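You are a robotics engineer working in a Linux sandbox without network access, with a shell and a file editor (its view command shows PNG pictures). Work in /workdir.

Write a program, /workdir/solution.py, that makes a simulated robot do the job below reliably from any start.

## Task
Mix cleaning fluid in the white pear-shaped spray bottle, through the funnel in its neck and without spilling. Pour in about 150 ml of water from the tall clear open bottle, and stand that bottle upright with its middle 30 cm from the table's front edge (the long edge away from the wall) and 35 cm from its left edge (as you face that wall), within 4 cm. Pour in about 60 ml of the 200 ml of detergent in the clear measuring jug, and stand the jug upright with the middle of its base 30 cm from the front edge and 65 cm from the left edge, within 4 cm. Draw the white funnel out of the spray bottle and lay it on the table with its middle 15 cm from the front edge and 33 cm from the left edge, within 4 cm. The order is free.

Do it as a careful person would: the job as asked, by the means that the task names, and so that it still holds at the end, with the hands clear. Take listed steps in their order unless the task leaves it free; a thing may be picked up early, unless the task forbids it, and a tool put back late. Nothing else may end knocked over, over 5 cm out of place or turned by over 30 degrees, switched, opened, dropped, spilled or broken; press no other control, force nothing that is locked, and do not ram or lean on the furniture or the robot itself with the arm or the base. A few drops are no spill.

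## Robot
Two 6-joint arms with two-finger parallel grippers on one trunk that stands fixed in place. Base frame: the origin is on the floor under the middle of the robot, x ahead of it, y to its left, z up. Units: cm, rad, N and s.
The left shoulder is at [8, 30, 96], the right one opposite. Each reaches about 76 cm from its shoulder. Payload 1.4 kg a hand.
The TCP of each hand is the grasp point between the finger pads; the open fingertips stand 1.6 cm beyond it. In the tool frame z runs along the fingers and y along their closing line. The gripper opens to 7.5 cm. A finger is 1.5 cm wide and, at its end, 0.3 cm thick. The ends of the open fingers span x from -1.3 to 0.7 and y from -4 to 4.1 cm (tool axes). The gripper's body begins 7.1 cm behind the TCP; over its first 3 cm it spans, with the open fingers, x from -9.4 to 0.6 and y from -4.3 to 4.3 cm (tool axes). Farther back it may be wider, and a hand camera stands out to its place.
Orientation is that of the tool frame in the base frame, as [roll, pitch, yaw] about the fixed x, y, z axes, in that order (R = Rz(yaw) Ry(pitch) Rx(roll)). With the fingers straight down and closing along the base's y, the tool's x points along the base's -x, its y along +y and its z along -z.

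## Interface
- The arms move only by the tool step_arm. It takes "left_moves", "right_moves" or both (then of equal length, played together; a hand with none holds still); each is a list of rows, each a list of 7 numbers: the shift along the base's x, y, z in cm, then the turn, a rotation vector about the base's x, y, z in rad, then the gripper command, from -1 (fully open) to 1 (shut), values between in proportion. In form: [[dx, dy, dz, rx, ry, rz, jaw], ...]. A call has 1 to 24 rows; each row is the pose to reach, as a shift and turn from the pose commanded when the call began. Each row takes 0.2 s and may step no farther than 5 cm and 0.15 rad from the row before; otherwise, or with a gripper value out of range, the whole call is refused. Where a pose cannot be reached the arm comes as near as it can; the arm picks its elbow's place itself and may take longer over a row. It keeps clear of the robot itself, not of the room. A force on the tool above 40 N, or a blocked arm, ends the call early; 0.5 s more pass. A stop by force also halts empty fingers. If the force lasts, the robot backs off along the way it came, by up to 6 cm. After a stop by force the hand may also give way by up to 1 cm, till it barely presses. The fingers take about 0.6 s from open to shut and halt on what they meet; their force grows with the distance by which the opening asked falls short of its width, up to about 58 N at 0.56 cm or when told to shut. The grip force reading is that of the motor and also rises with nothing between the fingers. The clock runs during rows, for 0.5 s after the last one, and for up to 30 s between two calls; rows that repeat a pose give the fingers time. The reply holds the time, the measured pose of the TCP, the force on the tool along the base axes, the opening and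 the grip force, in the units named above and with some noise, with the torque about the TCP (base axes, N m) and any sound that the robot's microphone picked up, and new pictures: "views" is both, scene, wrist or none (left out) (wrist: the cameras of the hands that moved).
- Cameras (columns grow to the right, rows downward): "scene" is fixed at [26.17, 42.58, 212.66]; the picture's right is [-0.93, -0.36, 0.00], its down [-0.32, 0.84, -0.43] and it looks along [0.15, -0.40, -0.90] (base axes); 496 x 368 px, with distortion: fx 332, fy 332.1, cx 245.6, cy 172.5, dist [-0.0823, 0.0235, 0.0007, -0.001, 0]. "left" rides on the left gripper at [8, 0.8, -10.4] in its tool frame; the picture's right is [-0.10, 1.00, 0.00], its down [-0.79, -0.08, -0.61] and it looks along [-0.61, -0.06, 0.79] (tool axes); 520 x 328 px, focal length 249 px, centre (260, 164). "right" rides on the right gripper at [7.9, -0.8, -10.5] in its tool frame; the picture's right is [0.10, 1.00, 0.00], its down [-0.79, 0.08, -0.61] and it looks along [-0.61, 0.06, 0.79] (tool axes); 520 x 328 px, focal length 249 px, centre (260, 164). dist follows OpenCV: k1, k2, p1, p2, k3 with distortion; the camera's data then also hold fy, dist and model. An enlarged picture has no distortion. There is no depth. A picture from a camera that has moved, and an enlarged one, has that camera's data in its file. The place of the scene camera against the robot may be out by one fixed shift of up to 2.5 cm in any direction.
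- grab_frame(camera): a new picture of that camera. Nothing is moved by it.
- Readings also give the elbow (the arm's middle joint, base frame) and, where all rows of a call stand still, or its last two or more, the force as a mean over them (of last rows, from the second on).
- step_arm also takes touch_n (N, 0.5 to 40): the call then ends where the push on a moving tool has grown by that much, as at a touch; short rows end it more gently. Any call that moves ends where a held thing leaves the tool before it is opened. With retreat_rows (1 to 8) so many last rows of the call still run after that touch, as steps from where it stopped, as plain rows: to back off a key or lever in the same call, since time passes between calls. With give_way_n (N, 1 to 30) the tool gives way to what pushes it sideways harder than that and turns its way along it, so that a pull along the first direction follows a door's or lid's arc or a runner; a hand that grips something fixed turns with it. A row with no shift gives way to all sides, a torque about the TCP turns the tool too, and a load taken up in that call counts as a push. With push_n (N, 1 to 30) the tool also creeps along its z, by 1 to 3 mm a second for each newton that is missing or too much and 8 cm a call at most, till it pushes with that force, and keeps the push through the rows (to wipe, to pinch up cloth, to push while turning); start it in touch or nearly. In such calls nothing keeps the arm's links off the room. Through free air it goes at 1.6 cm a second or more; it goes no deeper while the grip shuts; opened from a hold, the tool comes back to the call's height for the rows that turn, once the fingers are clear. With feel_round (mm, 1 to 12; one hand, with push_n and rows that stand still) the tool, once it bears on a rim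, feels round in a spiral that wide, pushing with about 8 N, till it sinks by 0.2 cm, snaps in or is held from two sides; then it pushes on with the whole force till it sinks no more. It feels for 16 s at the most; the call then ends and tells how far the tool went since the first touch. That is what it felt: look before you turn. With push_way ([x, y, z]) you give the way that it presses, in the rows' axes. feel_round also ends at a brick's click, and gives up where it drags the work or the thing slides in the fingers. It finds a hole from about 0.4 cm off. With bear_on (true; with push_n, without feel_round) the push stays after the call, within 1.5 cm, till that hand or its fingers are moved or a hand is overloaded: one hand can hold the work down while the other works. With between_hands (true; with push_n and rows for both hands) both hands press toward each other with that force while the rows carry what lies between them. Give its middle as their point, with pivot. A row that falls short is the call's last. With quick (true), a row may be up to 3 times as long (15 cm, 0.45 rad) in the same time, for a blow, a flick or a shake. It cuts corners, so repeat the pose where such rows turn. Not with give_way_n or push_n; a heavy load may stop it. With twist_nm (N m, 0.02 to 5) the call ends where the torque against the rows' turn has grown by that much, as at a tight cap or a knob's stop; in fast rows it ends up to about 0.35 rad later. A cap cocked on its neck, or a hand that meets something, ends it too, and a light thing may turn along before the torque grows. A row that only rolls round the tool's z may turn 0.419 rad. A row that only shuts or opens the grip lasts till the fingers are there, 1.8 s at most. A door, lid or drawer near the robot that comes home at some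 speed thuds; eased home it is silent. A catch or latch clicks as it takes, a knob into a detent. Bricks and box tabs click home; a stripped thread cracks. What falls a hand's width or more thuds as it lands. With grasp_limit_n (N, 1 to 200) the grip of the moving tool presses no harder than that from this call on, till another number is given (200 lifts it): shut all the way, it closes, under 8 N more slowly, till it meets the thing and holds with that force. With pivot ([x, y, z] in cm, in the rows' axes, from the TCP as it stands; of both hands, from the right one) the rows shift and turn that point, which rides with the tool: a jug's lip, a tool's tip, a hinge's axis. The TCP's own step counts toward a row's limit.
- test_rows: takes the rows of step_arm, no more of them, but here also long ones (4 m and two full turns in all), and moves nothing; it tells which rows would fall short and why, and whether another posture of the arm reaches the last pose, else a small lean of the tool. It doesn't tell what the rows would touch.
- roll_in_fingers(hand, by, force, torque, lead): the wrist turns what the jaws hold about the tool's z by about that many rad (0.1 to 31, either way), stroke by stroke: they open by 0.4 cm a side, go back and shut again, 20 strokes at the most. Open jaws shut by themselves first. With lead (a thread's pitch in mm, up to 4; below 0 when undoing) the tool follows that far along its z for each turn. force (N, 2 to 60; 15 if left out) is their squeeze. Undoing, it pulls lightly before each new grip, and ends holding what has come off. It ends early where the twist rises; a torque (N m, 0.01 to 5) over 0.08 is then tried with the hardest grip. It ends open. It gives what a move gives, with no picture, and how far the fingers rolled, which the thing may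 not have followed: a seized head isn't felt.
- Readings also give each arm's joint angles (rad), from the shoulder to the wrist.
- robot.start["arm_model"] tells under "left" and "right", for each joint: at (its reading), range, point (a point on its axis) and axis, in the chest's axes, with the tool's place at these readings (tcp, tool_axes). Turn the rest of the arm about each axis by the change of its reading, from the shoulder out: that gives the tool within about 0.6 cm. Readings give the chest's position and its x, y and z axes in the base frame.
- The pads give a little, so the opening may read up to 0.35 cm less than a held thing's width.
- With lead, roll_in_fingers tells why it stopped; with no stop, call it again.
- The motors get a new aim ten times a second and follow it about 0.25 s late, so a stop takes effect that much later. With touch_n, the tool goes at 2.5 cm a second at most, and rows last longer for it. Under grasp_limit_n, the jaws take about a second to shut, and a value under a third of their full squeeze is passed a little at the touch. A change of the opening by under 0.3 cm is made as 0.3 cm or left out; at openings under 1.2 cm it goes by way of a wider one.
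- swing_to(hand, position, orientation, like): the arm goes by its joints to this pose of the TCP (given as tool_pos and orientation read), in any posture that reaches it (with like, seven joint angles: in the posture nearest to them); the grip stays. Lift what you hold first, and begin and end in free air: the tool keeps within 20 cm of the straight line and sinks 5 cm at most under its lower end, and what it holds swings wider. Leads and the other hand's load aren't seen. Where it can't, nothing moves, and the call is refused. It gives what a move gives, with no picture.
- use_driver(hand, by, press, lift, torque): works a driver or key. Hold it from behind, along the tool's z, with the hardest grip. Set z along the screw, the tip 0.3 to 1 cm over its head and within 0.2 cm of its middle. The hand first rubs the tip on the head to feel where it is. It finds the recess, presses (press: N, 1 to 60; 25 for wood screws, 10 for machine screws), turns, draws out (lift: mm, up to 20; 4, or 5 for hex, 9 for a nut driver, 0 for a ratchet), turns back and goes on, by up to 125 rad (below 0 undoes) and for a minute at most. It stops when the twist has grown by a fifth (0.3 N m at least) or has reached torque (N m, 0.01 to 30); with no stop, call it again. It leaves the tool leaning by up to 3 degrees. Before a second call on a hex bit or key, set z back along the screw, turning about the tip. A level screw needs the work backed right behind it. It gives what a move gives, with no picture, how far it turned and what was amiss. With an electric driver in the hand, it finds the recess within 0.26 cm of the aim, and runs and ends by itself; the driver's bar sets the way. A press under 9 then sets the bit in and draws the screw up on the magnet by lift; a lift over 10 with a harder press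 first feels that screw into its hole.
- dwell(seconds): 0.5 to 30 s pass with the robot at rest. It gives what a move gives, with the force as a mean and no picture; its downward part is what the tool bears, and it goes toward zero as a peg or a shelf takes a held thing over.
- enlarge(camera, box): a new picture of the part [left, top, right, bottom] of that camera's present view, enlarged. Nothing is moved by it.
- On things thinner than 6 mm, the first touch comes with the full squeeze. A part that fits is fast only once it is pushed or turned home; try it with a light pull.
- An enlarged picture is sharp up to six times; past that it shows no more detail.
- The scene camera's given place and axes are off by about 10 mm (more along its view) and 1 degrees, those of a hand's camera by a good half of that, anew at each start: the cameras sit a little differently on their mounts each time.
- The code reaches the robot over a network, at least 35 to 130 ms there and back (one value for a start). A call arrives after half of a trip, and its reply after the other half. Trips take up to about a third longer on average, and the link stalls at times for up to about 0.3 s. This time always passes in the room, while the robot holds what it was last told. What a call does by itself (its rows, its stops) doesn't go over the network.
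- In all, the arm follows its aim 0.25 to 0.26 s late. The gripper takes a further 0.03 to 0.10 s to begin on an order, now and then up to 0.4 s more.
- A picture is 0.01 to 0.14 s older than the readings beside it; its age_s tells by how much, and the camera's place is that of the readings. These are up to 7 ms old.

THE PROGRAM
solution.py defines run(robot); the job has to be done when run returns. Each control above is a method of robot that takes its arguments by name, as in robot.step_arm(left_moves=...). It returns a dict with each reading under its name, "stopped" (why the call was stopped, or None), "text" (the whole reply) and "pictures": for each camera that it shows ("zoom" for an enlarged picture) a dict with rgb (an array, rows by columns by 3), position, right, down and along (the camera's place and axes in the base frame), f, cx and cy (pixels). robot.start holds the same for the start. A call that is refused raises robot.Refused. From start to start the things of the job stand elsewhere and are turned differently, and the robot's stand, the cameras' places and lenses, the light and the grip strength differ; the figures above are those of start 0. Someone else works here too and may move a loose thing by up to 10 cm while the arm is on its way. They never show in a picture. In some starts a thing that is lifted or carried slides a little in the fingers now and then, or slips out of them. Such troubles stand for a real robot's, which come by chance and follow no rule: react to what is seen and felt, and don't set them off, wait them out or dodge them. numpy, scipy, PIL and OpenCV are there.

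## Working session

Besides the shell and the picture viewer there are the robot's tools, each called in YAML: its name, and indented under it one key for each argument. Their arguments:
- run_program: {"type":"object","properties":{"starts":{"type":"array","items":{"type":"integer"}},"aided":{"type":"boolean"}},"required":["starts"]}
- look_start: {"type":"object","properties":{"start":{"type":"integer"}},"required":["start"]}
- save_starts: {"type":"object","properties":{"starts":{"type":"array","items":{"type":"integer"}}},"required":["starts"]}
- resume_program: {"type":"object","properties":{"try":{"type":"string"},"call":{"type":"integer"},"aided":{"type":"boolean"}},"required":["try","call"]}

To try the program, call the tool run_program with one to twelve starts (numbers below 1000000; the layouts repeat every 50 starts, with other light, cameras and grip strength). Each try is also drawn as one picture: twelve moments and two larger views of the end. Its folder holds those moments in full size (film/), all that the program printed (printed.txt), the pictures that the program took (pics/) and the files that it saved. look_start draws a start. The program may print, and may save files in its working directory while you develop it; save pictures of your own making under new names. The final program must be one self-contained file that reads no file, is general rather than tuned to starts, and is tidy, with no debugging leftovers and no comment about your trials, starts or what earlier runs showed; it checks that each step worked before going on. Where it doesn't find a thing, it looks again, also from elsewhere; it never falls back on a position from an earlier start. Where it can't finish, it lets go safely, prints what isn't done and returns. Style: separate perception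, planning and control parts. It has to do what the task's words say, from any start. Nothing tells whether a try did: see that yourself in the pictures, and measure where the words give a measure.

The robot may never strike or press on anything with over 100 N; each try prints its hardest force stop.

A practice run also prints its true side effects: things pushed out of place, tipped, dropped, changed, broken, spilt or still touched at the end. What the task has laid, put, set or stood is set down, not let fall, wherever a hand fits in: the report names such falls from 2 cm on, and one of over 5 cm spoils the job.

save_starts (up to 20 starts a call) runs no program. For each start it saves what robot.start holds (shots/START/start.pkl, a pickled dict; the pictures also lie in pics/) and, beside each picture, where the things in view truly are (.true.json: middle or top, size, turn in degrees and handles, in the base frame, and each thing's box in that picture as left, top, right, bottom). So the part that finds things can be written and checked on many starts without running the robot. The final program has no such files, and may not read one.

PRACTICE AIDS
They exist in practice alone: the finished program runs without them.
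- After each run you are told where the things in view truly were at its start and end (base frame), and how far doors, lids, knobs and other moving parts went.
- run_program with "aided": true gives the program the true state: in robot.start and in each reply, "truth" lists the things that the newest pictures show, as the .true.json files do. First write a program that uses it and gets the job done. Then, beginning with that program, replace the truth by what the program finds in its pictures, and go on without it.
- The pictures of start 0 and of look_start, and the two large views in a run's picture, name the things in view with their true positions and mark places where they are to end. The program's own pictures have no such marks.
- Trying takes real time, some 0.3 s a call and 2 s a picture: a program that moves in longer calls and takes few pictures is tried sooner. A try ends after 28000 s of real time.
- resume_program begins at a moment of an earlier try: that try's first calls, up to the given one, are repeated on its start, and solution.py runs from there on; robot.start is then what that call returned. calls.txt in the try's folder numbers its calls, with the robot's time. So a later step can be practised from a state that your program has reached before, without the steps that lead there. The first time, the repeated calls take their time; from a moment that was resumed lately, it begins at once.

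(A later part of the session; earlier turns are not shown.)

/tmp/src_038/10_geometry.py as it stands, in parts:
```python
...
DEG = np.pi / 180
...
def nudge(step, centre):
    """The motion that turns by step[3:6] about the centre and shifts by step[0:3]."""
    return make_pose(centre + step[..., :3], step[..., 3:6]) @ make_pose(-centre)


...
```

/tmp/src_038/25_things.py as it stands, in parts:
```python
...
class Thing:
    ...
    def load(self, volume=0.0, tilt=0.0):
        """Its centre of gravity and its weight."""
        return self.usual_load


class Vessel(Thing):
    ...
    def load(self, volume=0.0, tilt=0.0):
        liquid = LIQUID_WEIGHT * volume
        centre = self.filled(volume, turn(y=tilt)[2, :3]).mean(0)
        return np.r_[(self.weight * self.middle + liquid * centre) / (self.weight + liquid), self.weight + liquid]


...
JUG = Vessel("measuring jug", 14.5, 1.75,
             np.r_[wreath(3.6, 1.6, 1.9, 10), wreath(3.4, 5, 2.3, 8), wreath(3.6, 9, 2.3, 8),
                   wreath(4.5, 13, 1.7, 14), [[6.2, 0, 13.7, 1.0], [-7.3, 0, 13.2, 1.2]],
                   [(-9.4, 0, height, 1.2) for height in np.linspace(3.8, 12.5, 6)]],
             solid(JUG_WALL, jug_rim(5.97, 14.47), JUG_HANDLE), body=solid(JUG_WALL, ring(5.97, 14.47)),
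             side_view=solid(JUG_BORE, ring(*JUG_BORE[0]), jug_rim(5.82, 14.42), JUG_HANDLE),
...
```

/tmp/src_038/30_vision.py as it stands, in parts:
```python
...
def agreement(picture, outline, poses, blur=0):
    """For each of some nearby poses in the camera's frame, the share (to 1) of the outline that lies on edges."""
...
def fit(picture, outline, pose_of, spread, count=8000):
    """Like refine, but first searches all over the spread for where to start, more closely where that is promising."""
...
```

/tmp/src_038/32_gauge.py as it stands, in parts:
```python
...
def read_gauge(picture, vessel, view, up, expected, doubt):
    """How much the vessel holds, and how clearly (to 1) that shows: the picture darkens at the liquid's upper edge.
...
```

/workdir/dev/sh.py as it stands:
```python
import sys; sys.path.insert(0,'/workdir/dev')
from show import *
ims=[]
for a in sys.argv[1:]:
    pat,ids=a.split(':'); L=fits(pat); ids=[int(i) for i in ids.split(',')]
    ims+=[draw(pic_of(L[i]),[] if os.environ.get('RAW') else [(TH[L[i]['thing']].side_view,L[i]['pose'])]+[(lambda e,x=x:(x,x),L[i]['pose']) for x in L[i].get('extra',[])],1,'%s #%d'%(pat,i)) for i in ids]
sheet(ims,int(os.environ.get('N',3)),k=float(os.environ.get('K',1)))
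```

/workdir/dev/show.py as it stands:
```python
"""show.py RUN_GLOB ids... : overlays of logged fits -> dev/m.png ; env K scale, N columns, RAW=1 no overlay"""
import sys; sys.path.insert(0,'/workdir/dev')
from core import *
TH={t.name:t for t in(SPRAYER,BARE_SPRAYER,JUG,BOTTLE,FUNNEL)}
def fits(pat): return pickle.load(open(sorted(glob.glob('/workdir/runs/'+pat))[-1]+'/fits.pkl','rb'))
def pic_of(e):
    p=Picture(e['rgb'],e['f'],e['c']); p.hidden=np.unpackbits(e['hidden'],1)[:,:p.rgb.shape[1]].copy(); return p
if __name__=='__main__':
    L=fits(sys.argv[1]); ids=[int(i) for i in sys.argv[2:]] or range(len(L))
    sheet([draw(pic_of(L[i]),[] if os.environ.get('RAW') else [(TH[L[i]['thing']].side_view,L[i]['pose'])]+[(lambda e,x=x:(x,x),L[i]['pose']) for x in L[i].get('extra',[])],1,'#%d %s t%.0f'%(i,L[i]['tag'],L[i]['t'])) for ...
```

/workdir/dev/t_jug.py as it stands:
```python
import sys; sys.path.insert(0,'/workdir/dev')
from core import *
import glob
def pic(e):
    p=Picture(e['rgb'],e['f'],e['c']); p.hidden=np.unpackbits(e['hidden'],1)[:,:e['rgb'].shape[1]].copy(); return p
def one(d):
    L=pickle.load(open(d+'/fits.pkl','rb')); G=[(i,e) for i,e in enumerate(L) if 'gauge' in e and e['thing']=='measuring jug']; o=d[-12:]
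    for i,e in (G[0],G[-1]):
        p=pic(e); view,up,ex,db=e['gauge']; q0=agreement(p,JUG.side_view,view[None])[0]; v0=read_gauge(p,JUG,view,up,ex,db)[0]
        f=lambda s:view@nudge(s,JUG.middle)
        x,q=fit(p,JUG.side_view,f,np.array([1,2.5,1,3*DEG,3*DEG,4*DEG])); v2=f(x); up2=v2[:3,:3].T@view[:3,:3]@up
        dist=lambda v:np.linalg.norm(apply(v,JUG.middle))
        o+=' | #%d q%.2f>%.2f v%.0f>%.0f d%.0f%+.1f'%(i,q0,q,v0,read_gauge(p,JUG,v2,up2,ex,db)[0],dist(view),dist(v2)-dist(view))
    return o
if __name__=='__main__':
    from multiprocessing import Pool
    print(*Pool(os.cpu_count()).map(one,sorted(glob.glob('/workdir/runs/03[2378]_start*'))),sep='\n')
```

run_program:
  starts: [78,151,157,160,163,166,169,171,172,179,181,182]

```text
start 78: the program ran to its end; ended at 558 s after 602 calls; force stops 0; side effects: none; picture: runs/042_start78/film.png
truly, at the start (base frame, cm): water bottle middle [53.5, 12.5, 103.4], turned 50.0 degrees; spray bottle middle [55.0, -4.0, 100.2], turned -90.0 degrees; brown table top [74.5, -15.0, 92.0], turned -90.0 degrees; measuring jug middle [45.5, -30.6, 99.2], turned -175.0 degrees; funnel middle [55.0, -3.1, 109.4], turned -90.0 degrees; spray head middle [65.3, -42.0, 93.5], turned to -0.0 degrees (shut 0.0, open 360.0)
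truly, at the end (base frame, cm): water bottle middle [64.5, 9.3, 103.4], turned 30.0 degrees; spray bottle middle [55.0, -4.0, 100.2], turned -89.0 degrees; brown table top [74.5, -15.0, 92.0], turned -90.0 degrees; measuring jug middle [65.0, -21.7, 99.2], turned -74.0 degrees; funnel middle [50.5, 10.6, 94.1], turned -20.0 degrees; spray head middle [65.3, -42.0, 93.5], turned to -0.0 degrees (shut 0.0, open 360.0)
truly, parts that move: spray head turns from 0 (shut) to 360 (open) degrees: -0 at the start, -0 to -0 on the way, -0 at the end; spray head trigger turns from 0 (shut) to 20 (open) degrees: -0 at the start, -0 to -0 on the way, -0 at the end; dip tube turns from 0 (shut) to 60 (open) degrees: -0.6 at the start, -0.6 to 0 on the way, 0 at the end; spray nozzle turns from 0 (shut) to 180 (open) degrees: 90 at the start, 90 to 90 on the way, 90 at the end
Trying again, as the measuring jug turned in the fingers.
Poured about 150 ml of water.
Poured about 60 ml of detergent.
All done.

start 151: the program ran to its end; ended at 373 s after 293 calls; force stops 0; side effects: none; picture: runs/042_start151/film.png
truly, at the start (base frame, cm): water bottle middle [53.9, 24.0, 103.4], turned 62.0 degrees; spray bottle middle [55.0, -1.5, 100.2], turned 12.0 degrees; brown table top [74.5, -15.0, 92.0], turned -90.0 degrees; measuring jug middle [56.3, -32.2, 99.2], turned 80.0 degrees; funnel middle [54.1, -1.7, 109.4], turned 12.0 degrees; spray head middle [65.3, -42.0, 93.5], turned to -0.0 degrees (shut 0.0, open 360.0)
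truly, at the end (base frame, cm): water bottle middle [64.6, 9.2, 103.4], turned 31.0 degrees; spray bottle middle [55.0, -1.5, 100.2], turned 12.0 degrees; brown table top [74.5, -15.0, 92.0], turned -90.0 degrees; measuring jug middle [63.0, -19.3, 99.2], turned 137.0 degrees; funnel middle [50.0, 11.2, 94.2], turned -46.0 degrees; spray head middle [65.3, -42.0, 93.5], turned to -0.0 degrees (shut 0.0, open 360.0); spray head collar middle [68.1, -39.6, 93.8], turned 130.0 degrees; spray nozzle middle [67.7, -46.2, 93.0], turned to 90.0 degrees (shut 0.0, open 180.0)
truly, parts that move: spray head turns from 0 (shut) to 360 (open) degrees: -0 at the start, -0 to -0 on the way, -0 at the end; spray nozzle turns from 0 (shut) to 180 (open) degrees: 90 at the start, 90 to 90 on the way, 90 at the end; dip tube turns from 0 (shut) to 60 (open) degrees: -0 at the start, -0 to -0 on the way, -0 at the end; dip tube turns from 0 (shut) to 60 (open) degrees: -0.4 at the start, -0.4 to -0.4 on the way, -0.4 at the end; dip tube turns from 0 (shut) to 60 (open) degrees: -0 at the start, -0 to -0 on the way, -0 at the end; spray head trigger turns from 0 (shut) to 20 (open) degrees: -0 at the start, -0 to -0 on the way, -0 at the end; dip tube turns from 0 (shut) to 60 (open) degrees: -0.6 at the start, -0.6 to -0.6 on the way, -0.6 at the end
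Poured about 146 ml of water.
Poured about 58 ml of detergent.
All done.

start 157: the program ran to its end; ended at 430 s after 374 calls; force stops 0; side effects: none; picture: runs/042_start157/film.png
truly, at the start (base frame, cm): water bottle middle [54.2, 15.6, 103.4], turned -175.0 degrees; spray bottle middle [57.0, -3.7, 100.2], turned -98.0 degrees; brown table top [74.5, -15.0, 92.0], turned -90.0 degrees; measuring jug middle [52.6, -32.2, 99.2], turned 88.0 degrees; funnel middle [57.1, -2.8, 109.4], turned -98.0 degrees; spray head middle [65.3, -42.0, 93.5], turned to -0.0 degrees (shut 0.0, open 360.0)
truly, at the end (base frame, cm): water bottle middle [64.3, 8.9, 103.4], turned 171.0 degrees; spray bottle middle [57.0, -3.7, 100.2], turned -96.0 degrees; brown table top [74.5, -15.0, 92.0], turned -90.0 degrees; measuring jug middle [63.2, -19.7, 99.2], turned 114.0 degrees; funnel middle [48.9, 10.6, 94.1], turned -34.0 degrees; spray head middle [65.3, -42.0, 93.5], turned to -0.0 degrees (shut 0.0, open 360.0); spray head collar middle [68.1, -39.6, 93.8], turned 130.0 degrees
truly, parts that move: spray head turns from 0 (shut) to 360 (open) degrees: -0 at the start, -0 to -0 on the way, -0 at the end; spray head trigger turns from 0 (shut) to 20 (open) degrees: -0 at the start, -0 to -0 on the way, -0 at the end; spray nozzle turns from 0 (shut) to 180 (open) degrees: 90 at the start, 90 to 90 on the way, 90 at the end; dip tube turns from 0 (shut) to 60 (open) degrees: -0 at the start, -0 to -0 on the way, -0 at the end; dip tube turns from 0 (shut) to 60 (open) degrees: 0 at the start, 0 to 0 on the way, 0 at the end; dip tube turns from 0 (shut) to 60 (open) degrees: 0 at the start, 0 to 0 on the way, 0 at the end; dip tube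 turns from 0 (shut) to 60 (open) degrees: -0.6 at the start, -0.6 to -0.6 on the way, -0.6 at the end
Trying again, as the water bottle slid in the fingers.
Poured about 142 ml of water.
Poured about 59 ml of detergent.
All done.

start 160: the program ran to its end; ended at 375 s after 326 calls; force stops 0; side effects: none; picture: runs/042_start160/film.png
truly, at the start (base frame, cm): water bottle middle [48.4, 23.6, 103.4], turned -21.0 degrees; spray bottle middle [50.0, 1.0, 100.2], turned -90.0 degrees; brown table top [69.5, -10.0, 92.0], turned -90.0 degrees; measuring jug middle [42.9, -17.2, 99.2], turned 175.0 degrees; funnel middle [50.0, 1.9, 109.4], turned -90.0 degrees; spray head middle [60.3, -37.0, 93.5], turned to -0.0 degrees (shut 0.0, open 360.0); spray nozzle middle [62.7, -41.2, 93.0], turned to 90.0 degrees (shut 0.0, open 180.0); spray head collar middle [63.1, -34.6, 93.8], turned 130.0 degrees; spray head trigger middle [64.6, -38.3, 93.4], turned to -0.0 degrees (shut 0.0, open 20.0)
truly, at the end (base frame, cm): water bottle middle [59.2, 15.2, 103.4], turned -32.0 degrees; spray bottle middle [50.0, 1.0, 100.2], turned -90.0 degrees; brown table top [69.5, -10.0, 92.0], turned -90.0 degrees; measuring jug middle [60.0, -16.6, 99.2], turned -64.0 degrees; funnel middle [44.7, 16.7, 94.2], turned -23.0 degrees; spray head middle [60.3, -37.0, 93.5], turned to -0.0 degrees (shut 0.0, open 360.0); spray head collar middle [63.1, -34.6, 93.8], turned 130.0 degrees; spray nozzle middle [62.7, -41.2, 93.0], turned to 90.0 degrees (shut 0.0, open 180.0); spray head trigger middle [64.6, -38.3, 93.4], turned to -0.0 degrees (shut 0.0, open 20.0)
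truly, parts that move: spray head turns from 0 (shut) to 360 (open) degrees: -0 at the start, -0 to -0 on the way, -0 at the end; spray nozzle turns from 0 (shut) to 180 (open) degrees: 90 at the start, 90 to 90 on the way, 90 at the end; spray head trigger turns from 0 (shut) to 20 (open) degrees: -0 at the start, -0 to -0 on the way, -0 at the end; dip tube turns from 0 (shut) to 60 (open) degrees: -0 at the start, -0 to -0 on the way, -0 at the end; dip tube turns from 0 (shut) to 60 (open) degrees: -0 at the start, -0 to -0 on the way, -0 at the end; dip tube turns from 0 (shut) to 60 (open) degrees: 0 at the start, 0 to 0 on the way, 0 at the end; dip tube turns from 0 (shut) to 60 (open) degrees: -0.6 at the start, -0.6 to -0.6 on the way, -0.6 at the end
Poured about 159 ml of water.
Poured about 60 ml of detergent.
All done.

start 163: the program ran to its end; ended at 467 s after 345 calls; force stops 0; side effects: none; picture: runs/042_start163/film.png
truly, at the start (base frame, cm): water bottle middle [52.7, 8.6, 103.4], turned -132.0 degrees; spray bottle middle [55.0, -4.0, 100.2], turned -90.0 degrees; brown table top [74.5, -15.0, 92.0], turned -90.0 degrees; measuring jug middle [56.0, -26.4, 99.2], turned 98.0 degrees; funnel middle [55.0, -3.1, 109.4], turned -90.0 degrees; spray head middle [65.3, -42.0, 93.5], turned to -0.0 degrees (shut 0.0, open 360.0); spray nozzle middle [67.7, -46.2, 93.0], turned to 90.0 degrees (shut 0.0, open 180.0)
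truly, at the end (base frame, cm): water bottle middle [64.0, 9.9, 103.4], turned -137.0 degrees; spray bottle middle [55.0, -4.0, 100.2], turned -90.0 degrees; brown table top [74.5, -15.0, 92.0], turned -90.0 degrees; measuring jug middle [63.2, -18.3, 99.2], turned 144.0 degrees; funnel middle [49.4, 10.6, 94.5], turned -93.0 degrees; spray head middle [65.3, -42.0, 93.5], turned to -0.0 degrees (shut 0.0, open 360.0); spray head collar middle [68.1, -39.6, 93.8], turned 130.0 degrees; spray nozzle middle [67.7, -46.2, 93.0], turned to 90.0 degrees (shut 0.0, open 180.0); spray head trigger middle [69.6, -43.3, 93.4], turned to -0.0 degrees (shut 0.0, open 20.0)
truly, parts that move: spray head turns from 0 (shut) to 360 (open) degrees: -0 at the start, -0 to -0 on the way, -0 at the end; spray nozzle turns from 0 (shut) to 180 (open) degrees: 90 at the start, 90 to 90 on the way, 90 at the end; spray head trigger turns from 0 (shut) to 20 (open) degrees: -0 at the start, -0 to -0 on the way, -0 at the end; dip tube turns from 0 (shut) to 60 (open) degrees: -0 at the start, -0 to -0 on the way, -0 at the end; dip tube turns from 0 (shut) to 60 (open) degrees: -0.4 at the start, -0.4 to -0.4 on the way, -0.4 at the end; dip tube turns from 0 (shut) to 60 (open) degrees: -0 at the start, -0 to -0 on the way, -0 at the end; dip tube turns from 0 (shut) to 60 (open) degrees: -0.6 at the start, -0.6 to -0.6 on the way, -0.6 at the end
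Poured about 160 ml of water.
Poured about 57 ml of detergent.
All done.

start 166: the program ran to its end; ended at 421 s after 367 calls; force stops 0; side effects: none; picture: runs/042_start166/film.png
truly, at the start (base frame, cm): water bottle middle [51.7, 11.4, 103.4], turned 51.0 degrees; spray bottle middle [52.7, -0.5, 100.2], turned 4.0 degrees; brown table top [74.5, -15.0, 92.0], turned -90.0 degrees; measuring jug middle [57.0, -21.9, 99.2], turned -5.0 degrees; funnel middle [51.8, -0.6, 109.4], turned 4.0 degrees; spray head middle [65.3, -42.0, 93.5], turned to -0.0 degrees (shut 0.0, open 360.0)
truly, at the end (base frame, cm): water bottle middle [64.4, 9.3, 103.4], turned 47.0 degrees; spray bottle middle [52.7, -0.5, 100.2], turned 4.0 degrees; brown table top [74.5, -15.0, 92.0], turned -90.0 degrees; measuring jug middle [65.1, -21.6, 99.2], turned -75.0 degrees; funnel middle [49.0, 12.0, 94.2], turned 37.0 degrees; spray head middle [65.3, -42.0, 93.5], turned to -0.0 degrees (shut 0.0, open 360.0); spray head collar middle [68.1, -39.6, 93.8], turned 130.0 degrees
truly, parts that move: spray head turns from 0 (shut) to 360 (open) degrees: -0 at the start, -0 to -0 on the way, -0 at the end; spray head trigger turns from 0 (shut) to 20 (open) degrees: -0 at the start, -0 to -0 on the way, -0 at the end; spray nozzle turns from 0 (shut) to 180 (open) degrees: 90 at the start, 90 to 90 on the way, 90 at the end; dip tube turns from 0 (shut) to 60 (open) degrees: 0 at the start, 0 to 0 on the way, 0 at the end; dip tube turns from 0 (shut) to 60 (open) degrees: -0 at the start, -0 to -0 on the way, -0 at the end; dip tube turns from 0 (shut) to 60 (open) degrees: 0 at the start, 0 to 0 on the way, 0 at the end; dip tube turns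 from 0 (shut) to 60 (open) degrees: -0.4 at the start, -0.4 to -0.4 on the way, -0.4 at the end; dip tube turns from 0 (shut) to 60 (open) degrees: -0.6 at the start, -0.6 to -0.6 on the way, -0.6 at the end
Poured about 153 ml of water.
Poured about 60 ml of detergent.
All done.

start 169: the program ran to its end; ended at 343 s after 285 calls; force stops 0; side effects: none; picture: runs/042_start169/film.png
truly, at the start (base frame, cm): water bottle middle [55.0, 14.0, 103.4], turned -90.0 degrees; spray bottle middle [55.0, -0.5, 100.2], turned -91.0 degrees; brown table top [74.5, -15.0, 92.0], turned -90.0 degrees; measuring jug middle [43.1, -21.3, 99.2], turned -83.0 degrees; funnel middle [55.0, 0.4, 109.4], turned -91.0 degrees; spray head middle [65.3, -42.0, 93.5], turned to -0.0 degrees (shut 0.0, open 360.0)
truly, at the end (base frame, cm): water bottle middle [65.0, 9.3, 103.4], turned -126.0 degrees; spray bottle middle [55.0, -0.5, 100.2], turned -92.0 degrees; brown table top [74.5, -15.0, 92.0], turned -90.0 degrees; measuring jug middle [64.6, -21.2, 99.2], turned -77.0 degrees; funnel middle [50.3, 10.6, 94.5], turned -30.0 degrees; spray head middle [65.3, -42.0, 93.5], turned to -0.0 degrees (shut 0.0, open 360.0); spray head collar middle [68.1, -39.6, 93.8], turned 130.0 degrees
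truly, parts that move: spray head turns from 0 (shut) to 360 (open) degrees: -0 at the start, -0 to -0 on the way, -0 at the end; spray head trigger turns from 0 (shut) to 20 (open) degrees: -0 at the start, -0 to -0 on the way, -0 at the end; spray nozzle turns from 0 (shut) to 180 (open) degrees: 90 at the start, 90 to 90 on the way, 90 at the end
Poured about 152 ml of water.
Poured about 59 ml of detergent.
All done.

start 171: the program ran to its end; ended at 423 s after 403 calls; force stops 0; side effects: none; picture: runs/042_start171/film.png
truly, at the start (base frame, cm): water bottle middle [55.9, 24.3, 103.4], turned -2.0 degrees; spray bottle middle [56.7, -2.9, 100.2], turned 97.0 degrees; brown table top [74.5, -15.0, 92.0], turned -90.0 degrees; measuring jug middle [46.0, -26.7, 99.2], turned -179.0 degrees; funnel middle [56.8, -3.8, 109.4], turned 97.0 degrees; spray head middle [65.3, -42.0, 93.5], turned to -0.0 degrees (shut 0.0, open 360.0); spray head collar middle [68.1, -39.6, 93.8], turned 130.0 degrees
truly, at the end (base frame, cm): water bottle middle [64.5, 9.5, 103.4], turned -23.0 degrees; spray bottle middle [56.5, -2.6, 100.2], turned 93.0 degrees; brown table top [74.5, -15.0, 92.0], turned -90.0 degrees; measuring jug middle [64.0, -20.9, 99.2], turned -71.0 degrees; funnel middle [50.6, 11.7, 94.2], turned 29.0 degrees; spray head middle [65.3, -42.0, 93.5], turned to -0.0 degrees (shut 0.0, open 360.0); spray head collar middle [68.1, -39.6, 93.8], turned 130.0 degrees; spray nozzle middle [67.7, -46.2, 93.0], turned to 90.0 degrees (shut 0.0, open 180.0); spray head trigger middle [69.6, -43.3, 93.4], turned to -0.0 degrees (shut 0.0, open 20.0)
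truly, parts that move: spray head turns from 0 (shut) to 360 (open) degrees: -0 at the start, -0 to -0 on the way, -0 at the end; spray head trigger turns from 0 (shut) to 20 (open) degrees: -0 at the start, -0 to -0 on the way, -0 at the end; spray nozzle turns from 0 (shut) to 180 (open) degrees: 90 at the start, 90 to 90 on the way, 90 at the end
Poured about 151 ml of water.
Poured about 57 ml of detergent.
All done.

start 172: the program ran to its end; ended at 407 s after 322 calls; force stops 0; side effects: none; picture: runs/042_start172/film.png
truly, at the start (base frame, cm): water bottle middle [55.5, 16.1, 103.4], turned 104.0 degrees; spray bottle middle [55.0, -9.0, 100.2], turned -90.0 degrees; brown table top [74.5, -20.0, 92.0], turned -90.0 degrees; measuring jug middle [50.0, -35.6, 99.2], turned 172.0 degrees; funnel middle [55.0, -8.1, 109.4], turned -90.0 degrees; spray head middle [65.3, -47.0, 93.5], turned to -0.0 degrees (shut 0.0, open 360.0)
truly, at the end (base frame, cm): water bottle middle [65.4, 4.5, 103.4], turned 79.0 degrees; spray bottle middle [55.0, -9.0, 100.2], turned -91.0 degrees; brown table top [74.5, -20.0, 92.0], turned -90.0 degrees; measuring jug middle [64.9, -27.2, 99.2], turned -75.0 degrees; funnel middle [49.8, 7.4, 94.2], turned 31.0 degrees; spray head middle [65.3, -47.0, 93.5], turned to -0.0 degrees (shut 0.0, open 360.0); spray head collar middle [68.1, -44.6, 93.8], turned 130.0 degrees
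truly, parts that move: spray head turns from 0 (shut) to 360 (open) degrees: -0 at the start, -0 to -0 on the way, -0 at the end; spray head trigger turns from 0 (shut) to 20 (open) degrees: -0 at the start, -0 to -0 on the way, -0 at the end; spray nozzle turns from 0 (shut) to 180 (open) degrees: 90 at the start, 90 to 90 on the way, 90 at the end; dip tube turns from 0 (shut) to 60 (open) degrees: -0.4 at the start, -0.4 to -0.4 on the way, -0.4 at the end; dip tube turns from 0 (shut) to 60 (open) degrees: -0.6 at the start, -0.6 to -0.6 on the way, -0.6 at the end; dip tube turns from 0 (shut) to 60 (open) degrees: -0 at the start, -0 to -0 on the way, -0 at the end
Poured about 141 ml of water.
Poured about 62 ml of detergent.
All done.

start 179: the program ran to its end; ended at 372 s after 338 calls; force stops 0; side effects: none; picture: runs/042_start179/film.png
truly, at the start (base frame, cm): water bottle middle [51.6, 19.3, 103.4], turned -143.0 degrees; spray bottle middle [50.0, 1.0, 100.2], turned -90.0 degrees; brown table top [69.5, -10.0, 92.0], turned -90.0 degrees; measuring jug middle [42.7, -15.0, 99.2], turned 174.0 degrees; funnel middle [50.0, 1.9, 109.4], turned -90.0 degrees; spray head middle [60.3, -37.0, 93.5], turned to -0.0 degrees (shut 0.0, open 360.0); spray head collar middle [63.1, -34.6, 93.8], turned 130.0 degrees; spray head trigger middle [64.6, -38.3, 93.4], turned to -0.0 degrees (shut 0.0, open 20.0)
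truly, at the end (base frame, cm): water bottle middle [59.2, 14.4, 103.4], turned -162.0 degrees; spray bottle middle [50.0, 1.0, 100.2], turned -91.0 degrees; brown table top [69.5, -10.0, 92.0], turned -90.0 degrees; measuring jug middle [58.5, -16.3, 99.2], turned -60.0 degrees; funnel middle [45.8, 16.3, 94.5], turned -18.0 degrees; spray head middle [60.3, -37.0, 93.5], turned to -0.0 degrees (shut 0.0, open 360.0); spray head collar middle [63.1, -34.6, 93.8], turned 130.0 degrees; spray nozzle middle [62.7, -41.2, 93.0], turned to 90.0 degrees (shut 0.0, open 180.0); spray head trigger middle [64.6, -38.3, 93.4], turned to -0.0 degrees (shut 0.0, open 20.0)
truly, parts that move: spray head turns from 0 (shut) to 360 (open) degrees: -0 at the start, -0 to -0 on the way, -0 at the end; spray head trigger turns from 0 (shut) to 20 (open) degrees: -0 at the start, -0 to -0 on the way, -0 at the end; spray nozzle turns from 0 (shut) to 180 (open) degrees: 90 at the start, 90 to 90 on the way, 90 at the end
Poured about 151 ml of water.
Poured about 57 ml of detergent.
All done.

start 181: the program ran to its end; ended at 357 s after 298 calls; force stops 0; side effects: none; picture: runs/042_start181/film.png
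truly, at the start (base frame, cm): water bottle middle [50.9, 18.9, 103.4], turned 62.0 degrees; spray bottle middle [53.1, -2.1, 100.2], turned 97.0 degrees; brown table top [74.5, -15.0, 92.0], turned -90.0 degrees; measuring jug middle [55.1, -24.2, 99.2], turned -86.0 degrees; funnel middle [53.2, -3.0, 109.4], turned 97.0 degrees; spray head middle [65.3, -42.0, 93.5], turned to -0.0 degrees (shut 0.0, open 360.0)
truly, at the end (base frame, cm): water bottle middle [64.7, 9.6, 103.4], turned 37.0 degrees; spray bottle middle [53.1, -2.1, 100.2], turned 97.0 degrees; brown table top [74.5, -15.0, 92.0], turned -90.0 degrees; measuring jug middle [65.4, -21.9, 99.2], turned -75.0 degrees; funnel middle [47.9, 10.9, 94.1], turned -171.0 degrees; spray head middle [65.3, -42.0, 93.5], turned to -0.0 degrees (shut 0.0, open 360.0); spray head collar middle [68.1, -39.6, 93.8], turned 130.0 degrees
truly, parts that move: spray head turns from 0 (shut) to 360 (open) degrees: -0 at the start, -0 to -0 on the way, -0 at the end; spray nozzle turns from 0 (shut) to 180 (open) degrees: 90 at the start, 90 to 90 on the way, 90 at the end; spray head trigger turns from 0 (shut) to 20 (open) degrees: -0 at the start, -0 to -0 on the way, -0 at the end
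Poured about 161 ml of water.
Poured about 60 ml of detergent.
All done.

start 182: the program ran to its end; ended at 500 s after 433 calls; force stops 0; side effects: none; picture: runs/042_start182/film.png
truly, at the start (base frame, cm): water bottle middle [54.7, 25.1, 103.4], turned -96.0 degrees; spray bottle middle [56.8, -1.5, 100.2], turned -93.0 degrees; brown table top [74.5, -15.0, 92.0], turned -90.0 degrees; measuring jug middle [49.3, -24.8, 99.2], turned 88.0 degrees; funnel middle [56.9, -0.6, 109.4], turned -93.0 degrees; spray head middle [65.3, -42.0, 93.5], turned to -0.0 degrees (shut 0.0, open 360.0); spray nozzle middle [67.7, -46.2, 93.0], turned to 90.0 degrees (shut 0.0, open 180.0)
truly, at the end (base frame, cm): water bottle middle [64.1, 9.7, 103.4], turned -145.0 degrees; spray bottle middle [56.8, -1.5, 100.2], turned -92.0 degrees; brown table top [74.5, -15.0, 92.0], turned -90.0 degrees; measuring jug middle [62.4, -19.8, 99.2], turned 119.0 degrees; funnel middle [50.5, 11.9, 94.1], turned -89.0 degrees; spray head middle [65.3, -42.0, 93.5], turned to -0.0 degrees (shut 0.0, open 360.0); spray head collar middle [68.1, -39.6, 93.8], turned 130.0 degrees; spray nozzle middle [67.7, -46.2, 93.0], turned to 90.0 degrees (shut 0.0, open 180.0); spray head trigger middle [69.6, -43.3, 93.4], turned to -0.0 degrees (shut 0.0, open 20.0)
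truly, parts that move: spray head turns from 0 (shut) to 360 (open) degrees: -0 at the start, -0 to -0 on the way, -0 at the end; spray nozzle turns from 0 (shut) to 180 (open) degrees: 90 at the start, 90 to 90 on the way, 90 at the end; spray head trigger turns from 0 (shut) to 20 (open) degrees: -0 at the start, -0 to -0 on the way, -0 at the end; dip tube turns from 0 (shut) to 60 (open) degrees: -0 at the start, -0 to -0 on the way, -0 at the end; dip tube turns from 0 (shut) to 60 (open) degrees: 0 at the start, 0 to 0 on the way, 0 at the end; dip tube turns from 0 (shut) to 60 (open) degrees: -0.6 at the start, -0.6 to -0.6 on the way, -0.6 at the end; dip tube turns from 0 (shut) to 60 (open) degrees: -0 at the start, -0 to -0 on the way, -0 at the end; dip tube turns from 0 (shut) to 60 (open) degrees: -0.6 at the start, -0.6 to -0.6 on the way, -0.6 at the end
Trying again, as the water bottle slid in the fingers.
Trying again, as the water bottle slid in the fingers.
Trying again, as the water bottle slid in the fingers.
Poured about 144 ml of water.
Poured about 57 ml of detergent.
All done.
```

```bash
cd /workdir; for d in runs/042_start*; do echo -n "$(basename $d) W: "; grep -E "GAUGE W|TROUBLE" $d/debug.txt | awk '/GAUGE/{printf "%.0f(%s) ", $5,$8} /TROUBLE/{printf "| "}'; echo -n " J: "; grep "GAUGE J" $d/debug.txt | awk '{printf "%.0f ", $5}'; echo; done; grep -E "DOSE" runs/042_start{160,163,181}/debug.txt | grep -v "aimed 7[0-6]" | cut -c6-140 | head -40; grep -E "watch W|TROUBLE|HOLD|shut|drop|stance" runs/042_start182/debug.txt | head -50 | cut -c1-150; grep -E "watch J|TROUBLE|HOLD|shut right J|let go right" runs/042_start78/debug.txt | cut -c1-150
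```

```text
042_start151 W: 270(270) 216(203) 153(152) 124(125)  J: 204 191 178 159 149 146 
042_start157 W: 270(270) 268(213) 223(208) 145(152) 147(127) |  J: 202 196 183 166 148 142 
042_start160 W: 267(270) 228(212) 147(148) 108(116)  J: 202 179 164 152 142 
042_start163 W: 269(270) 268(212) 207(209) 146(149) 129(125) 109(116)  J: 202 179 160 150 144 
042_start166 W: 259(270) 234(194) 159(159) 120(117) 106(103)  J: 201 189 176 159 147 140 
042_start169 W: 270(270) 231(213) 153(159) 118(127)  J: 237 211 194 185 178 
042_start171 W: 267(270) 210(205) 192(150) 138(151) 116(119)  J: 205 181 166 153 148 
042_start172 W: 264(270) 229(201) 155(155) 123(128)  J: 202 191 173 154 147 141 
042_start179 W: 262(270) 210(209) 138(144) 111(117) |  J: 203 166 153 148 145 
042_start181 W: 268(270) 224(208) 147(144) 108(116)  J: 201 187 176 158 147 142 
042_start182 W: 262(270) 250(198) 171(179) 121(129) | 137(129) 113(118) | | |  J: 195 177 166 147 138 
042_start78 W: 273(270) 270(206) 213(207) 139(153) 139(134) 123(125) | | | | | | | | | | | | |  J: 212 203 174 168 176 176 170 158 152 
042_start160/debug.txt: 56.9 DOSE fill 267.1 c0.89
042_start160/debug.txt: 91.6 DOSE aimed 80.2 80.00073249338801 left 227.8 c0.87 poured 39.3 lag -0.3
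042_start160/debug.txt:126.1 DOSE aimed 83.3 83.77379737711153 left 146.7 c0.96 poured 120.4 lag -0.3
042_start160/debug.txt:160.6 DOSE aimed 84.9 85.24783212147999 left 107.9 c0.95 poured 159.2 lag -0.7
042_start160/debug.txt:264.1 DOSE fill 202.3 c0.98
042_start163/debug.txt: 66.0 DOSE fill 269.0 c0.92
042_start163/debug.txt:106.4 DOSE aimed 80.1 80.02002848552331 left 267.6 c0.92 poured 1.4 lag 1.7
042_start163/debug.txt:146.8 DOSE aimed 82.9 82.9111651277903 left 207.3 c0.91 poured 61.7 lag 1.7
042_start163/debug.txt:186.5 DOSE aimed 85.6 85.66233176344241 left 146.2 c0.94 poured 122.8 lag 1.6
042_start163/debug.txt:225.7 DOSE aimed 86.7 86.66376410091223 left 128.8 c0.75 poured 140.1 lag 1.7
042_start163/debug.txt:266.1 DOSE aimed 87.2 87.26633235525365 left 108.6 c0.95 poured 160.3 lag 1.4
042_start163/debug.txt:343.1 DOSE fill 201.6 c0.97
042_start181/debug.txt: 63.6 DOSE fill 268.1 c0.93
042_start181/debug.txt: 96.9 DOSE aimed 80.2 80.198328180192 left 224.4 c0.88 poured 43.7 lag -0.2
042_start181/debug.txt:131.1 DOSE aimed 83.4 83.95675575362078 left 146.6 c0.96 poured 121.5 lag -0.1
042_start181/debug.txt:165.9 DOSE aimed 85.1 85.4381739483203 left 107.5 c0.96 poured 160.6 lag -0.5
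042_start181/debug.txt:224.3 DOSE fill 201.0 c0.98
 26.2 shut left W 5.61 [ 57.6  26.  103.8] az-3 pitch10 off [-0.  -0.2  0.1] [-0.2 -0.  -0. ] trim [0.4 0.  0.2] [ 0.2 -0.5 -0.1]
 29.0 drop 0.2 foot believed 94.2 true None #3
 34.9 stance [24. 12.] eye [ 39. -33. 119.]
 40.4 watch W #5 q0.83/0.76/0.31 in tool [ 0.3  0.4 -0.5] [ 0.2  1.5 -0.7] 
 45.6 watch W #7 q0.60/0.64/0.32 in tool [-0.   0.7 -0.8] [ 0.4  2.3 -2. ] 
 56.0 watch W #9 q0.80/0.79/0.60 in tool [-0.  -0.4  0. ] [ 0.2 -2.  -1.2] 
 61.8 watch W #11 q0.63/0.61/0.66 in tool [ 0.3  1.1 -0.9] [-0.2  0.8  1.4] 
 82.0 watch W #13 q0.57/0.65/0.64 in tool [-0.   0.3  0.1] [-0.   0.1  0.2] 
 91.9 watch W #15 q0.77/0.77/0.43 in tool [-0.1 -0.3 -0.2] [ 0.2 -2.2 -1.4] 
 97.9 watch W #17 q0.63/0.63/0.65 in tool [ 0.5  1.8 -1.4] [ 0.4 -2.1 -1.8] 
118.6 watch W #19 q0.57/0.64/0.63 in tool [-0.1  0.2  0. ] [-0.  -0.2  0.1] 
128.6 watch W #21 q0.75/0.72/0.34 in tool [-0.  -0.3 -0.5] [ 0.2 -3.1 -1.1] 
134.7 watch W #23 q0.63/0.66/0.44 in tool [ 0.1 -0.1 -0.2] [-0.  -1.4  0.2] 
155.1 watch W #25 q0.58/0.63/0.51 in tool [-0.1  0.1 -0.2] [-0.  -1.5  0.3] 
165.6 TROUBLE the level in the water bottle does not show
169.9 watch W #28 q0.73/0.76/0.15 in tool [ 0.8  0.  -0.6] [-0.2 -0.6  1. ] 
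175.3 watch W #30 q0.62/0.65/0.46 in tool [ 0.  -0.2 -0.2] [-0.1 -1.3  0.2] 
198.5 watch W #32 q0.57/0.60/0.53 in tool [ 0.1  1.1 -0.9] [ 0.  -1.5  0.2] 
208.8 watch W #34 q0.76/0.74/0.03 in tool [ 0.4 -0.3 -1.1] [-0.1 -2.4  0.4] 
215.0 watch W #36 q0.67/0.64/0.09 in tool [ 0.5 -0.3 -1.2] [ 0.2  1.1 -1.1] 
215.0 HOLD [-0.  -1.3  0.3] [0. 0. 0.] 
215.0 TROUBLE the water bottle slid in the fingers
258.9 shut left W 5.58 [ 57.5  25.9 103.8] az-5 pitch10 off [0.  0.1 0.1] [ 0.2  0.  -0.2] trim [0.4 0.  0.3] [ 0.1 -0.9 -0.1]
260.9 drop 3.7 foot believed 94.5 true None #41
260.9 HOLD [ 0.  -0.   3.7] [0. 0. 0.] 
263.5 HOLD [-0.   0.1 -1.5] [0. 0. 0.] 
264.9 HOLD [-0.   0.1 -1.3] [0. 0. 0.] 
269.7 TROUBLE the water bottle slid in the fingers
291.5 shut right J 0.99 [ 52.2 -15.7 100.8] az-5 pitch19 off [0.1 0.1 0.1] [ 0.4 -0.8  0.1] trim [0.5 0.  0.4] [-0.  -0.8  0. ]
294.4 drop 0.1 foot believed 94.7 true None #47
302.3 stance [-48.  12.] eye [ 14.  14. 104.]
417.2 shut right F 0.36 [ 60.5  -4.8 114.4] az29 pitch27 off [0.  0.2 0. ] [0.3 0.2 0.4] trim [ 0.1  0.  -0.5] [-0.4  0.5  0.2]
417.2 held F #65 q0.71/0.71/0.32 HOLD [ 0.1 -0.1  0.1] [ 3.5  0.3 -1. ] 
455.7 shut left W 5.58 [ 55.9  26.  103.7] az-5 pitch10 off [-0.  -0.1 -0. ] [-0.  -0.2 -0.2] trim [-0.1  0.1 -0.6] [ 0.3  0.6 -0.1]
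457.7 drop 3.6 foot believed 95.6 true None #77
457.7 HOLD [-0.   0.   3.6] [0. 0. 0.] 
463.7 TROUBLE the water bottle slid in the fingers
481.1 shut left W 5.55 [ 56.   26.2 104. ] az-4 pitch10 off [ 0.1 -0.2  0.3] [-0.6 -0.   0.1] trim [ 0.2  0.1 -0.1] [ 0.2 -0.3  0.2]
483.1 drop 0.2 foot believed 94.2 true None #83
302.1 shut right J 0.62 [ 46.1 -36.1 105.2] az-36 pitch34 off [0. 0. 0.] [-0.6  0.6  0.3] trim [ 0.2 -0.1 -0.4] [-0.2  0.2 -0.2]
315.8 let go right [ 51.8 -36.3 105.6] az29 pitch34 miss [-0.   0.1  0.7] [-0.2 -0.7  0.1] trim [ 0. -0. -0.] [-0.  0. -0.] None
333.5 shut right J 0.97 [ 46.7 -40.8 100.9] az-17 pitch19 off [ 0.2 -0.2  0.2] [-0.7 -0.7  0.1] trim [ 0.5 -0.2  0.5] [-0.2 -1.3  0.1]
345.0 watch J #52 q0.47/0.51/0.24 in tool [-0.5  0.5 -0. ] [ 1.4  2.6 -3. ] 
350.1 watch J #54 q0.64/0.66/0.34 in tool [-0.5  0.5  1. ] [-4.9  6.2 -2.4] 
361.7 watch J #56 q0.76/0.71/0.70 in tool [-0.1  0.1 -0.3] [ 0.3 -0.4  0. ] 
372.3 watch J #58 q0.65/0.60/0.49 in tool [ 0.1  0.1 -0.6] [-1.2  1.7 -0.9] 
382.2 watch J #60 q0.64/0.61/0.49 in tool [ 0.   0.1 -0.5] [-1.5  1.9 -1. ] 
392.3 watch J #62 q0.61/0.54/0.46 in tool [ 0.2  0.  -0.5] [-0.6  1.5 -0.4] 
392.3 HOLD [-0.  -0.   0.7] [-10.3  -0.   -0.1] 
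392.3 TROUBLE the measuring jug turned in the fingers
402.0 TROUBLE there is no room to put the measuring jug down
402.0 TROUBLE there is no room to put the measuring jug down
402.0 TROUBLE there is no room to put the measuring jug down
402.0 TROUBLE there is no room to put the measuring jug down
402.0 TROUBLE there is no room to put the measuring jug down
402.0 TROUBLE there is no room to put the measuring jug down
402.0 TROUBLE there is no room to put the measuring jug down
402.0 TROUBLE there is no room to put the measuring jug down
402.0 TROUBLE there is no room to put the measuring jug down
402.0 TROUBLE there is no room to put the measuring jug down
402.0 TROUBLE there is no room to put the measuring jug down
402.0 TROUBLE there is no room to put the measuring jug down
410.7 let go right [ 49.6 -41.2 102.2] az0 pitch11 miss [0.2 0.1 1.3] [-0.2 -1.9  0.2] trim [ 0.  0. -0.] [-0.  0.  0.] None
428.1 shut right J 0.97 [ 51.7 -41.5 100.9] az15 pitch19 off [ 0.  -0.2  0.2] [-0.4 -1.1 -0.2] trim [ 0.6 -0.1  0.2] [ 0.2 -0.7 -0.2]
438.7 watch J #68 q0.63/0.57/0.39 in tool [-0.1  0.4 -0.3] [ 0.2  3.2 -1.8] 
443.3 watch J #70 q0.75/0.75/0.41 in tool [-1.   0.3  0.8] [-4.7  2.4 -2.4] 
454.6 watch J #72 q0.67/0.68/0.65 in tool [-0.1  0.  -0.2] [-0.3  0.8  0. ] 
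466.1 watch J #74 q0.68/0.69/0.66 in tool [-0.1  0.1 -0.1] [-0.5  0.8 -0.1] 
478.3 watch J #76 q0.67/0.69/0.66 in tool [-0.2  0.  -0.1] [-0.5  0.9 -0.2] 
488.2 watch J #78 q0.70/0.67/0.55 in tool [ 0.   0.1 -0.1] [-1.2  2.5 -0.2] 
506.7 let go right [ 69.  -30.7 101. ] az10 pitch18 miss [ 0.2 -0.1  0.4] [ 0.2 -1.   0.1] trim [ 0.3 -0.2 -0.8] [-0.2 -0.1  0.1] None
535.9 held F #84 q0.66/0.66/0.23 HOLD [ 0.2 -0.1  0.4] [ 2.  -0.2  0.4] 
```

```bash
cd /workdir; for d in runs/0[234]*_start*; do [ -f $d/debug.txt ] && grep -m1 "GAUGE J" $d/debug.txt | awk -v d=$d '$5>215||$5<190{print d,$0}'; done; grep -E "sight left S|stance|watch J|GAUGE J|DOSE" runs/042_start169/debug.txt | tail -19 | cut -c1-150; ids=$(grep "GAUGE J" runs/042_start169/debug.txt | awk '{print substr($4,2)}' | sed -n '1p;3p;$p' | paste -sd,); id2=$(grep "GAUGE J" runs/042_start181/debug.txt | awk '{print substr($4,2)}' | sed -n '1p;3p;$p' | paste -sd,); N=3 python dev/sh.py 042_start169:$ids 042_start181:$id2
```

```text
runs/020_start6  40.3 GAUGE J #5 224.7 c0.97 expected 200
runs/029_start28 231.4 GAUGE J #16 217.3 c0.96 expected 200
runs/032_start35 277.4 GAUGE J #50 230.2 c0.97 expected 200
runs/038_start78 400.7 GAUGE J #65 174.9 c0.98 expected 200
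runs/039_start9  53.0 GAUGE J #7 166.3 c0.81 expected 200
runs/042_start169 226.4 GAUGE J #40 237.4 c0.95 expected 200
220.6 watch J #38 q0.70/0.68/0.56 in tool [ 0.1  0.6 -0.5] [-0.   2.9 -2. ] 
226.4 watch J #40 q0.76/0.76/0.48 in tool [ 0.2 -0.1  1.6] [-2.9  8.9  0.4] 
226.4 GAUGE J #40 237.4 c0.95 expected 200
226.4 DOSE fill 237.4 c0.95
238.1 watch J #42 q0.61/0.63/0.59 in tool [-0.5  0.2 -0.3] [ 1.1 -2.  -0.8] 
238.1 GAUGE J #42 211.1 c0.98 expected 219
238.1 DOSE aimed 68.5 68.46681257421288 left 211.1 c0.98 poured 26.3 lag -2.4
249.3 watch J #44 q0.61/0.62/0.60 in tool [-0.5  0.2 -0.3] [ 0.9 -1.9 -0.9] 
249.3 GAUGE J #44 194.5 c0.98 expected 193
249.3 DOSE aimed 68.7 68.67324903135989 left 194.5 c0.98 poured 42.8 lag -2.1
261.6 watch J #46 q0.60/0.61/0.60 in tool [-0.5  0.2 -0.3] [ 0.9 -2.1 -1. ] 
261.6 GAUGE J #46 185.0 c0.97 expected 183
261.6 DOSE aimed 68.8 68.76908637809038 left 185.0 c0.97 poured 52.4 lag -1.9
273.6 watch J #48 q0.61/0.62/0.60 in tool [-0.6  0.2 -0.3] [ 0.8 -2.1 -0.9] 
273.6 GAUGE J #48 178.4 c0.97 expected 179
273.6 DOSE aimed 68.8 68.76638332813737 left 178.4 c0.97 poured 59.0 lag -2.0
305.8 sight left S #50 q0.63/0.63/0.45 surprise 0.97 bias [ 1.2  1.7 -0.9] [ 5.5  0.5 -0.1]
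308.6 sight left S #51 q0.61/0.61/0.61 surprise 0.06 bias [ 1.1  1.7 -0.9] [ 5.5  0.5 -0.1]
312.7 sight left S #52 q0.67/0.67/0.31 surprise 0.40 bias [ 1.1  1.7 -1.2] [ 5.9  0.6 -0.1]
```

View /workdir/dev/m.png

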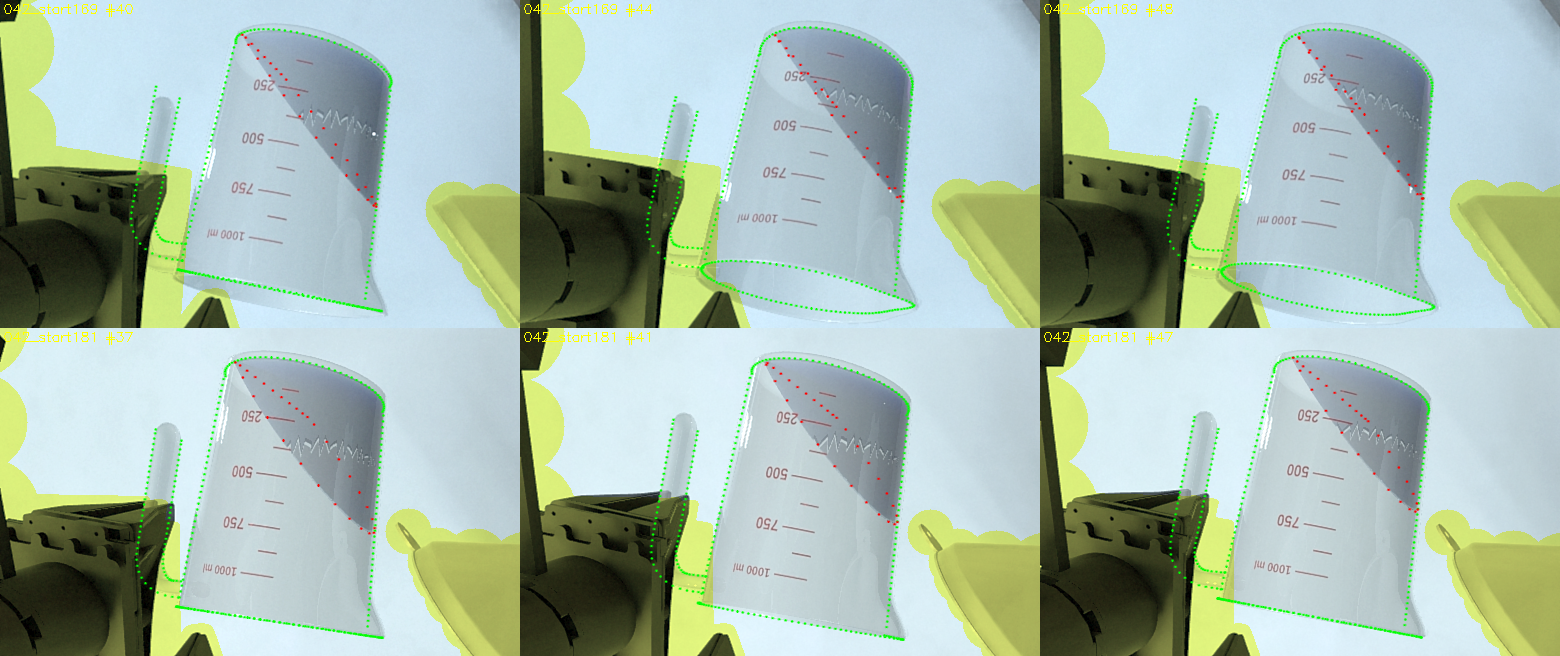

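```bash
cd /workdir/dev; cat > t_jug6.py <<'E'
from t_jug import *
def three(d):
    L=pickle.load(open(d+'/fits.pkl','rb')); out=[]
    G=[e for e in L if 'gauge' in e and e['thing']=='measuring jug']
    for e in (G[0],G[-1]):
        p=pic(e); view,up,ex,db=e['gauge']; f=lambda s:view@nudge(s,JUG.middle)
        R=[(np.zeros(6),agreement(p,JUG.side_view,view[None])[0])]
        for a in range(-12,13,4):
            o=np.r_[0,0,0,a*DEG,0,0]
            x,q=fit(p,JUG.side_view,lambda s:f(s+o),np.array([.3,1.2,.3,1.5*DEG,1.5*DEG,3*DEG]),1500); R.append((x+o,q))
        def vol(x): v2=f(x); return read_gauge(p,JUG,v2,v2[:3,:3].T@view[:3,:3]@up,ex,db)[0]
        b=max(R,key=lambda r:r[1]); out.append((R[0][1],vol(R[0][0]),b[1],vol(b[0]),b[0][3]/DEG,b[0][1]))
        if '169' in d: print(' '.join('%+.0f:q%.2f v%.0f'%(x[3]/DEG,q,vol(x)) for x,q in R),flush=True)
    return d[-12:],out
if __name__=='__main__':
    from multiprocessing import Pool
    for d,(a,b) in Pool(os.cpu_count()).map(three,sorted(glob.glob('/workdir/runs/0[34][782]_start1??'))):
        print(d,'poured %.0f -> %.0f'%(a[1]-b[1],a[3]-b[3]),*['| q%.2f v%.0f > q%.2f v%.0f turn%+.0f depth%+.1f'%x for x in (a,b) if abs(x[1]-x[3])>3])
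E
time python t_jug6.py
```

```text
+0:q0.76 v237 -7:q0.75 v207 -6:q0.76 v206 -0:q0.76 v239 +0:q0.77 v239 +1:q0.75 v239 +5:q0.61 v258 +10:q0.51 v239
+0:q0.62 v178 -5:q0.77 v164 -5:q0.77 v164 -4:q0.78 v165 -2:q0.64 v171 +0:q0.62 v179 +4:q0.59 v205 +7:q0.50 v214
037_start100 poured 58 -> 64 | q0.79 v202 > q0.79 v207 turn+2 depth-0.3
037_start102 poured 66 -> 67
037_start103 poured 59 -> 60
037_start105 poured 58 -> 38 | q0.75 v149 > q0.76 v169 turn+2 depth+0.5
037_start106 poured 60 -> 57
037_start108 poured 57 -> 61 | q0.78 v146 > q0.79 v141 turn-2 depth+0.1
037_start109 poured 58 -> 58
037_start111 poured 59 -> 59 | q0.73 v200 > q0.80 v196 turn-1 depth+0.1 | q0.72 v141 > q0.79 v137 turn-1 depth+0.1
037_start112 poured 57 -> 63 | q0.72 v143 > q0.74 v137 turn-2 depth+0.2
037_start114 poured 61 -> 61
037_start115 poured 57 -> 49 | q0.83 v150 > q0.84 v158 turn+3 depth-0.3
037_start117 poured 60 -> 61 | q0.81 v143 > q0.81 v139 turn-1 depth+0.1
038_start104 poured 63 -> 63
038_start109 poured 56 -> 57
038_start118 poured 61 -> 61
038_start120 poured 61 -> 61
038_start123 poured 58 -> 50 | q0.73 v206 > q0.75 v202 turn-1 depth+0.1 | q0.70 v148 > q0.75 v152 turn+2 depth-0.0
038_start124 poured 58 -> 62 | q0.71 v201 > q0.78 v204 turn+4 depth+0.2
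038_start125 poured 61 -> 61
038_start126 poured 57 -> 40 | q0.80 v145 > q0.82 v162 turn+4 depth-0.8
038_start127 poured 58 -> 57
038_start130 poured 58 -> 58
042_start151 poured 58 -> 58
042_start157 poured 59 -> 59
042_start160 poured 60 -> 65 | q0.83 v202 > q0.84 v207 turn+1 depth-0.2
042_start163 poured 57 -> 57
042_start166 poured 60 -> 60
042_start169 poured 59 -> 74 | q0.62 v178 > q0.78 v165 turn-4 depth+1.1
042_start171 poured 57 -> 57
042_start172 poured 62 -> 63
042_start179 poured 57 -> 48 | q0.69 v203 > q0.74 v188 turn-5 depth+0.3 | q0.70 v145 > q0.74 v141 turn-2 depth+0.1
042_start181 poured 60 -> 59
042_start182 poured 57 -> 55
real	1m27.276s
user	2m40.541s
sys	0m5.767s
```

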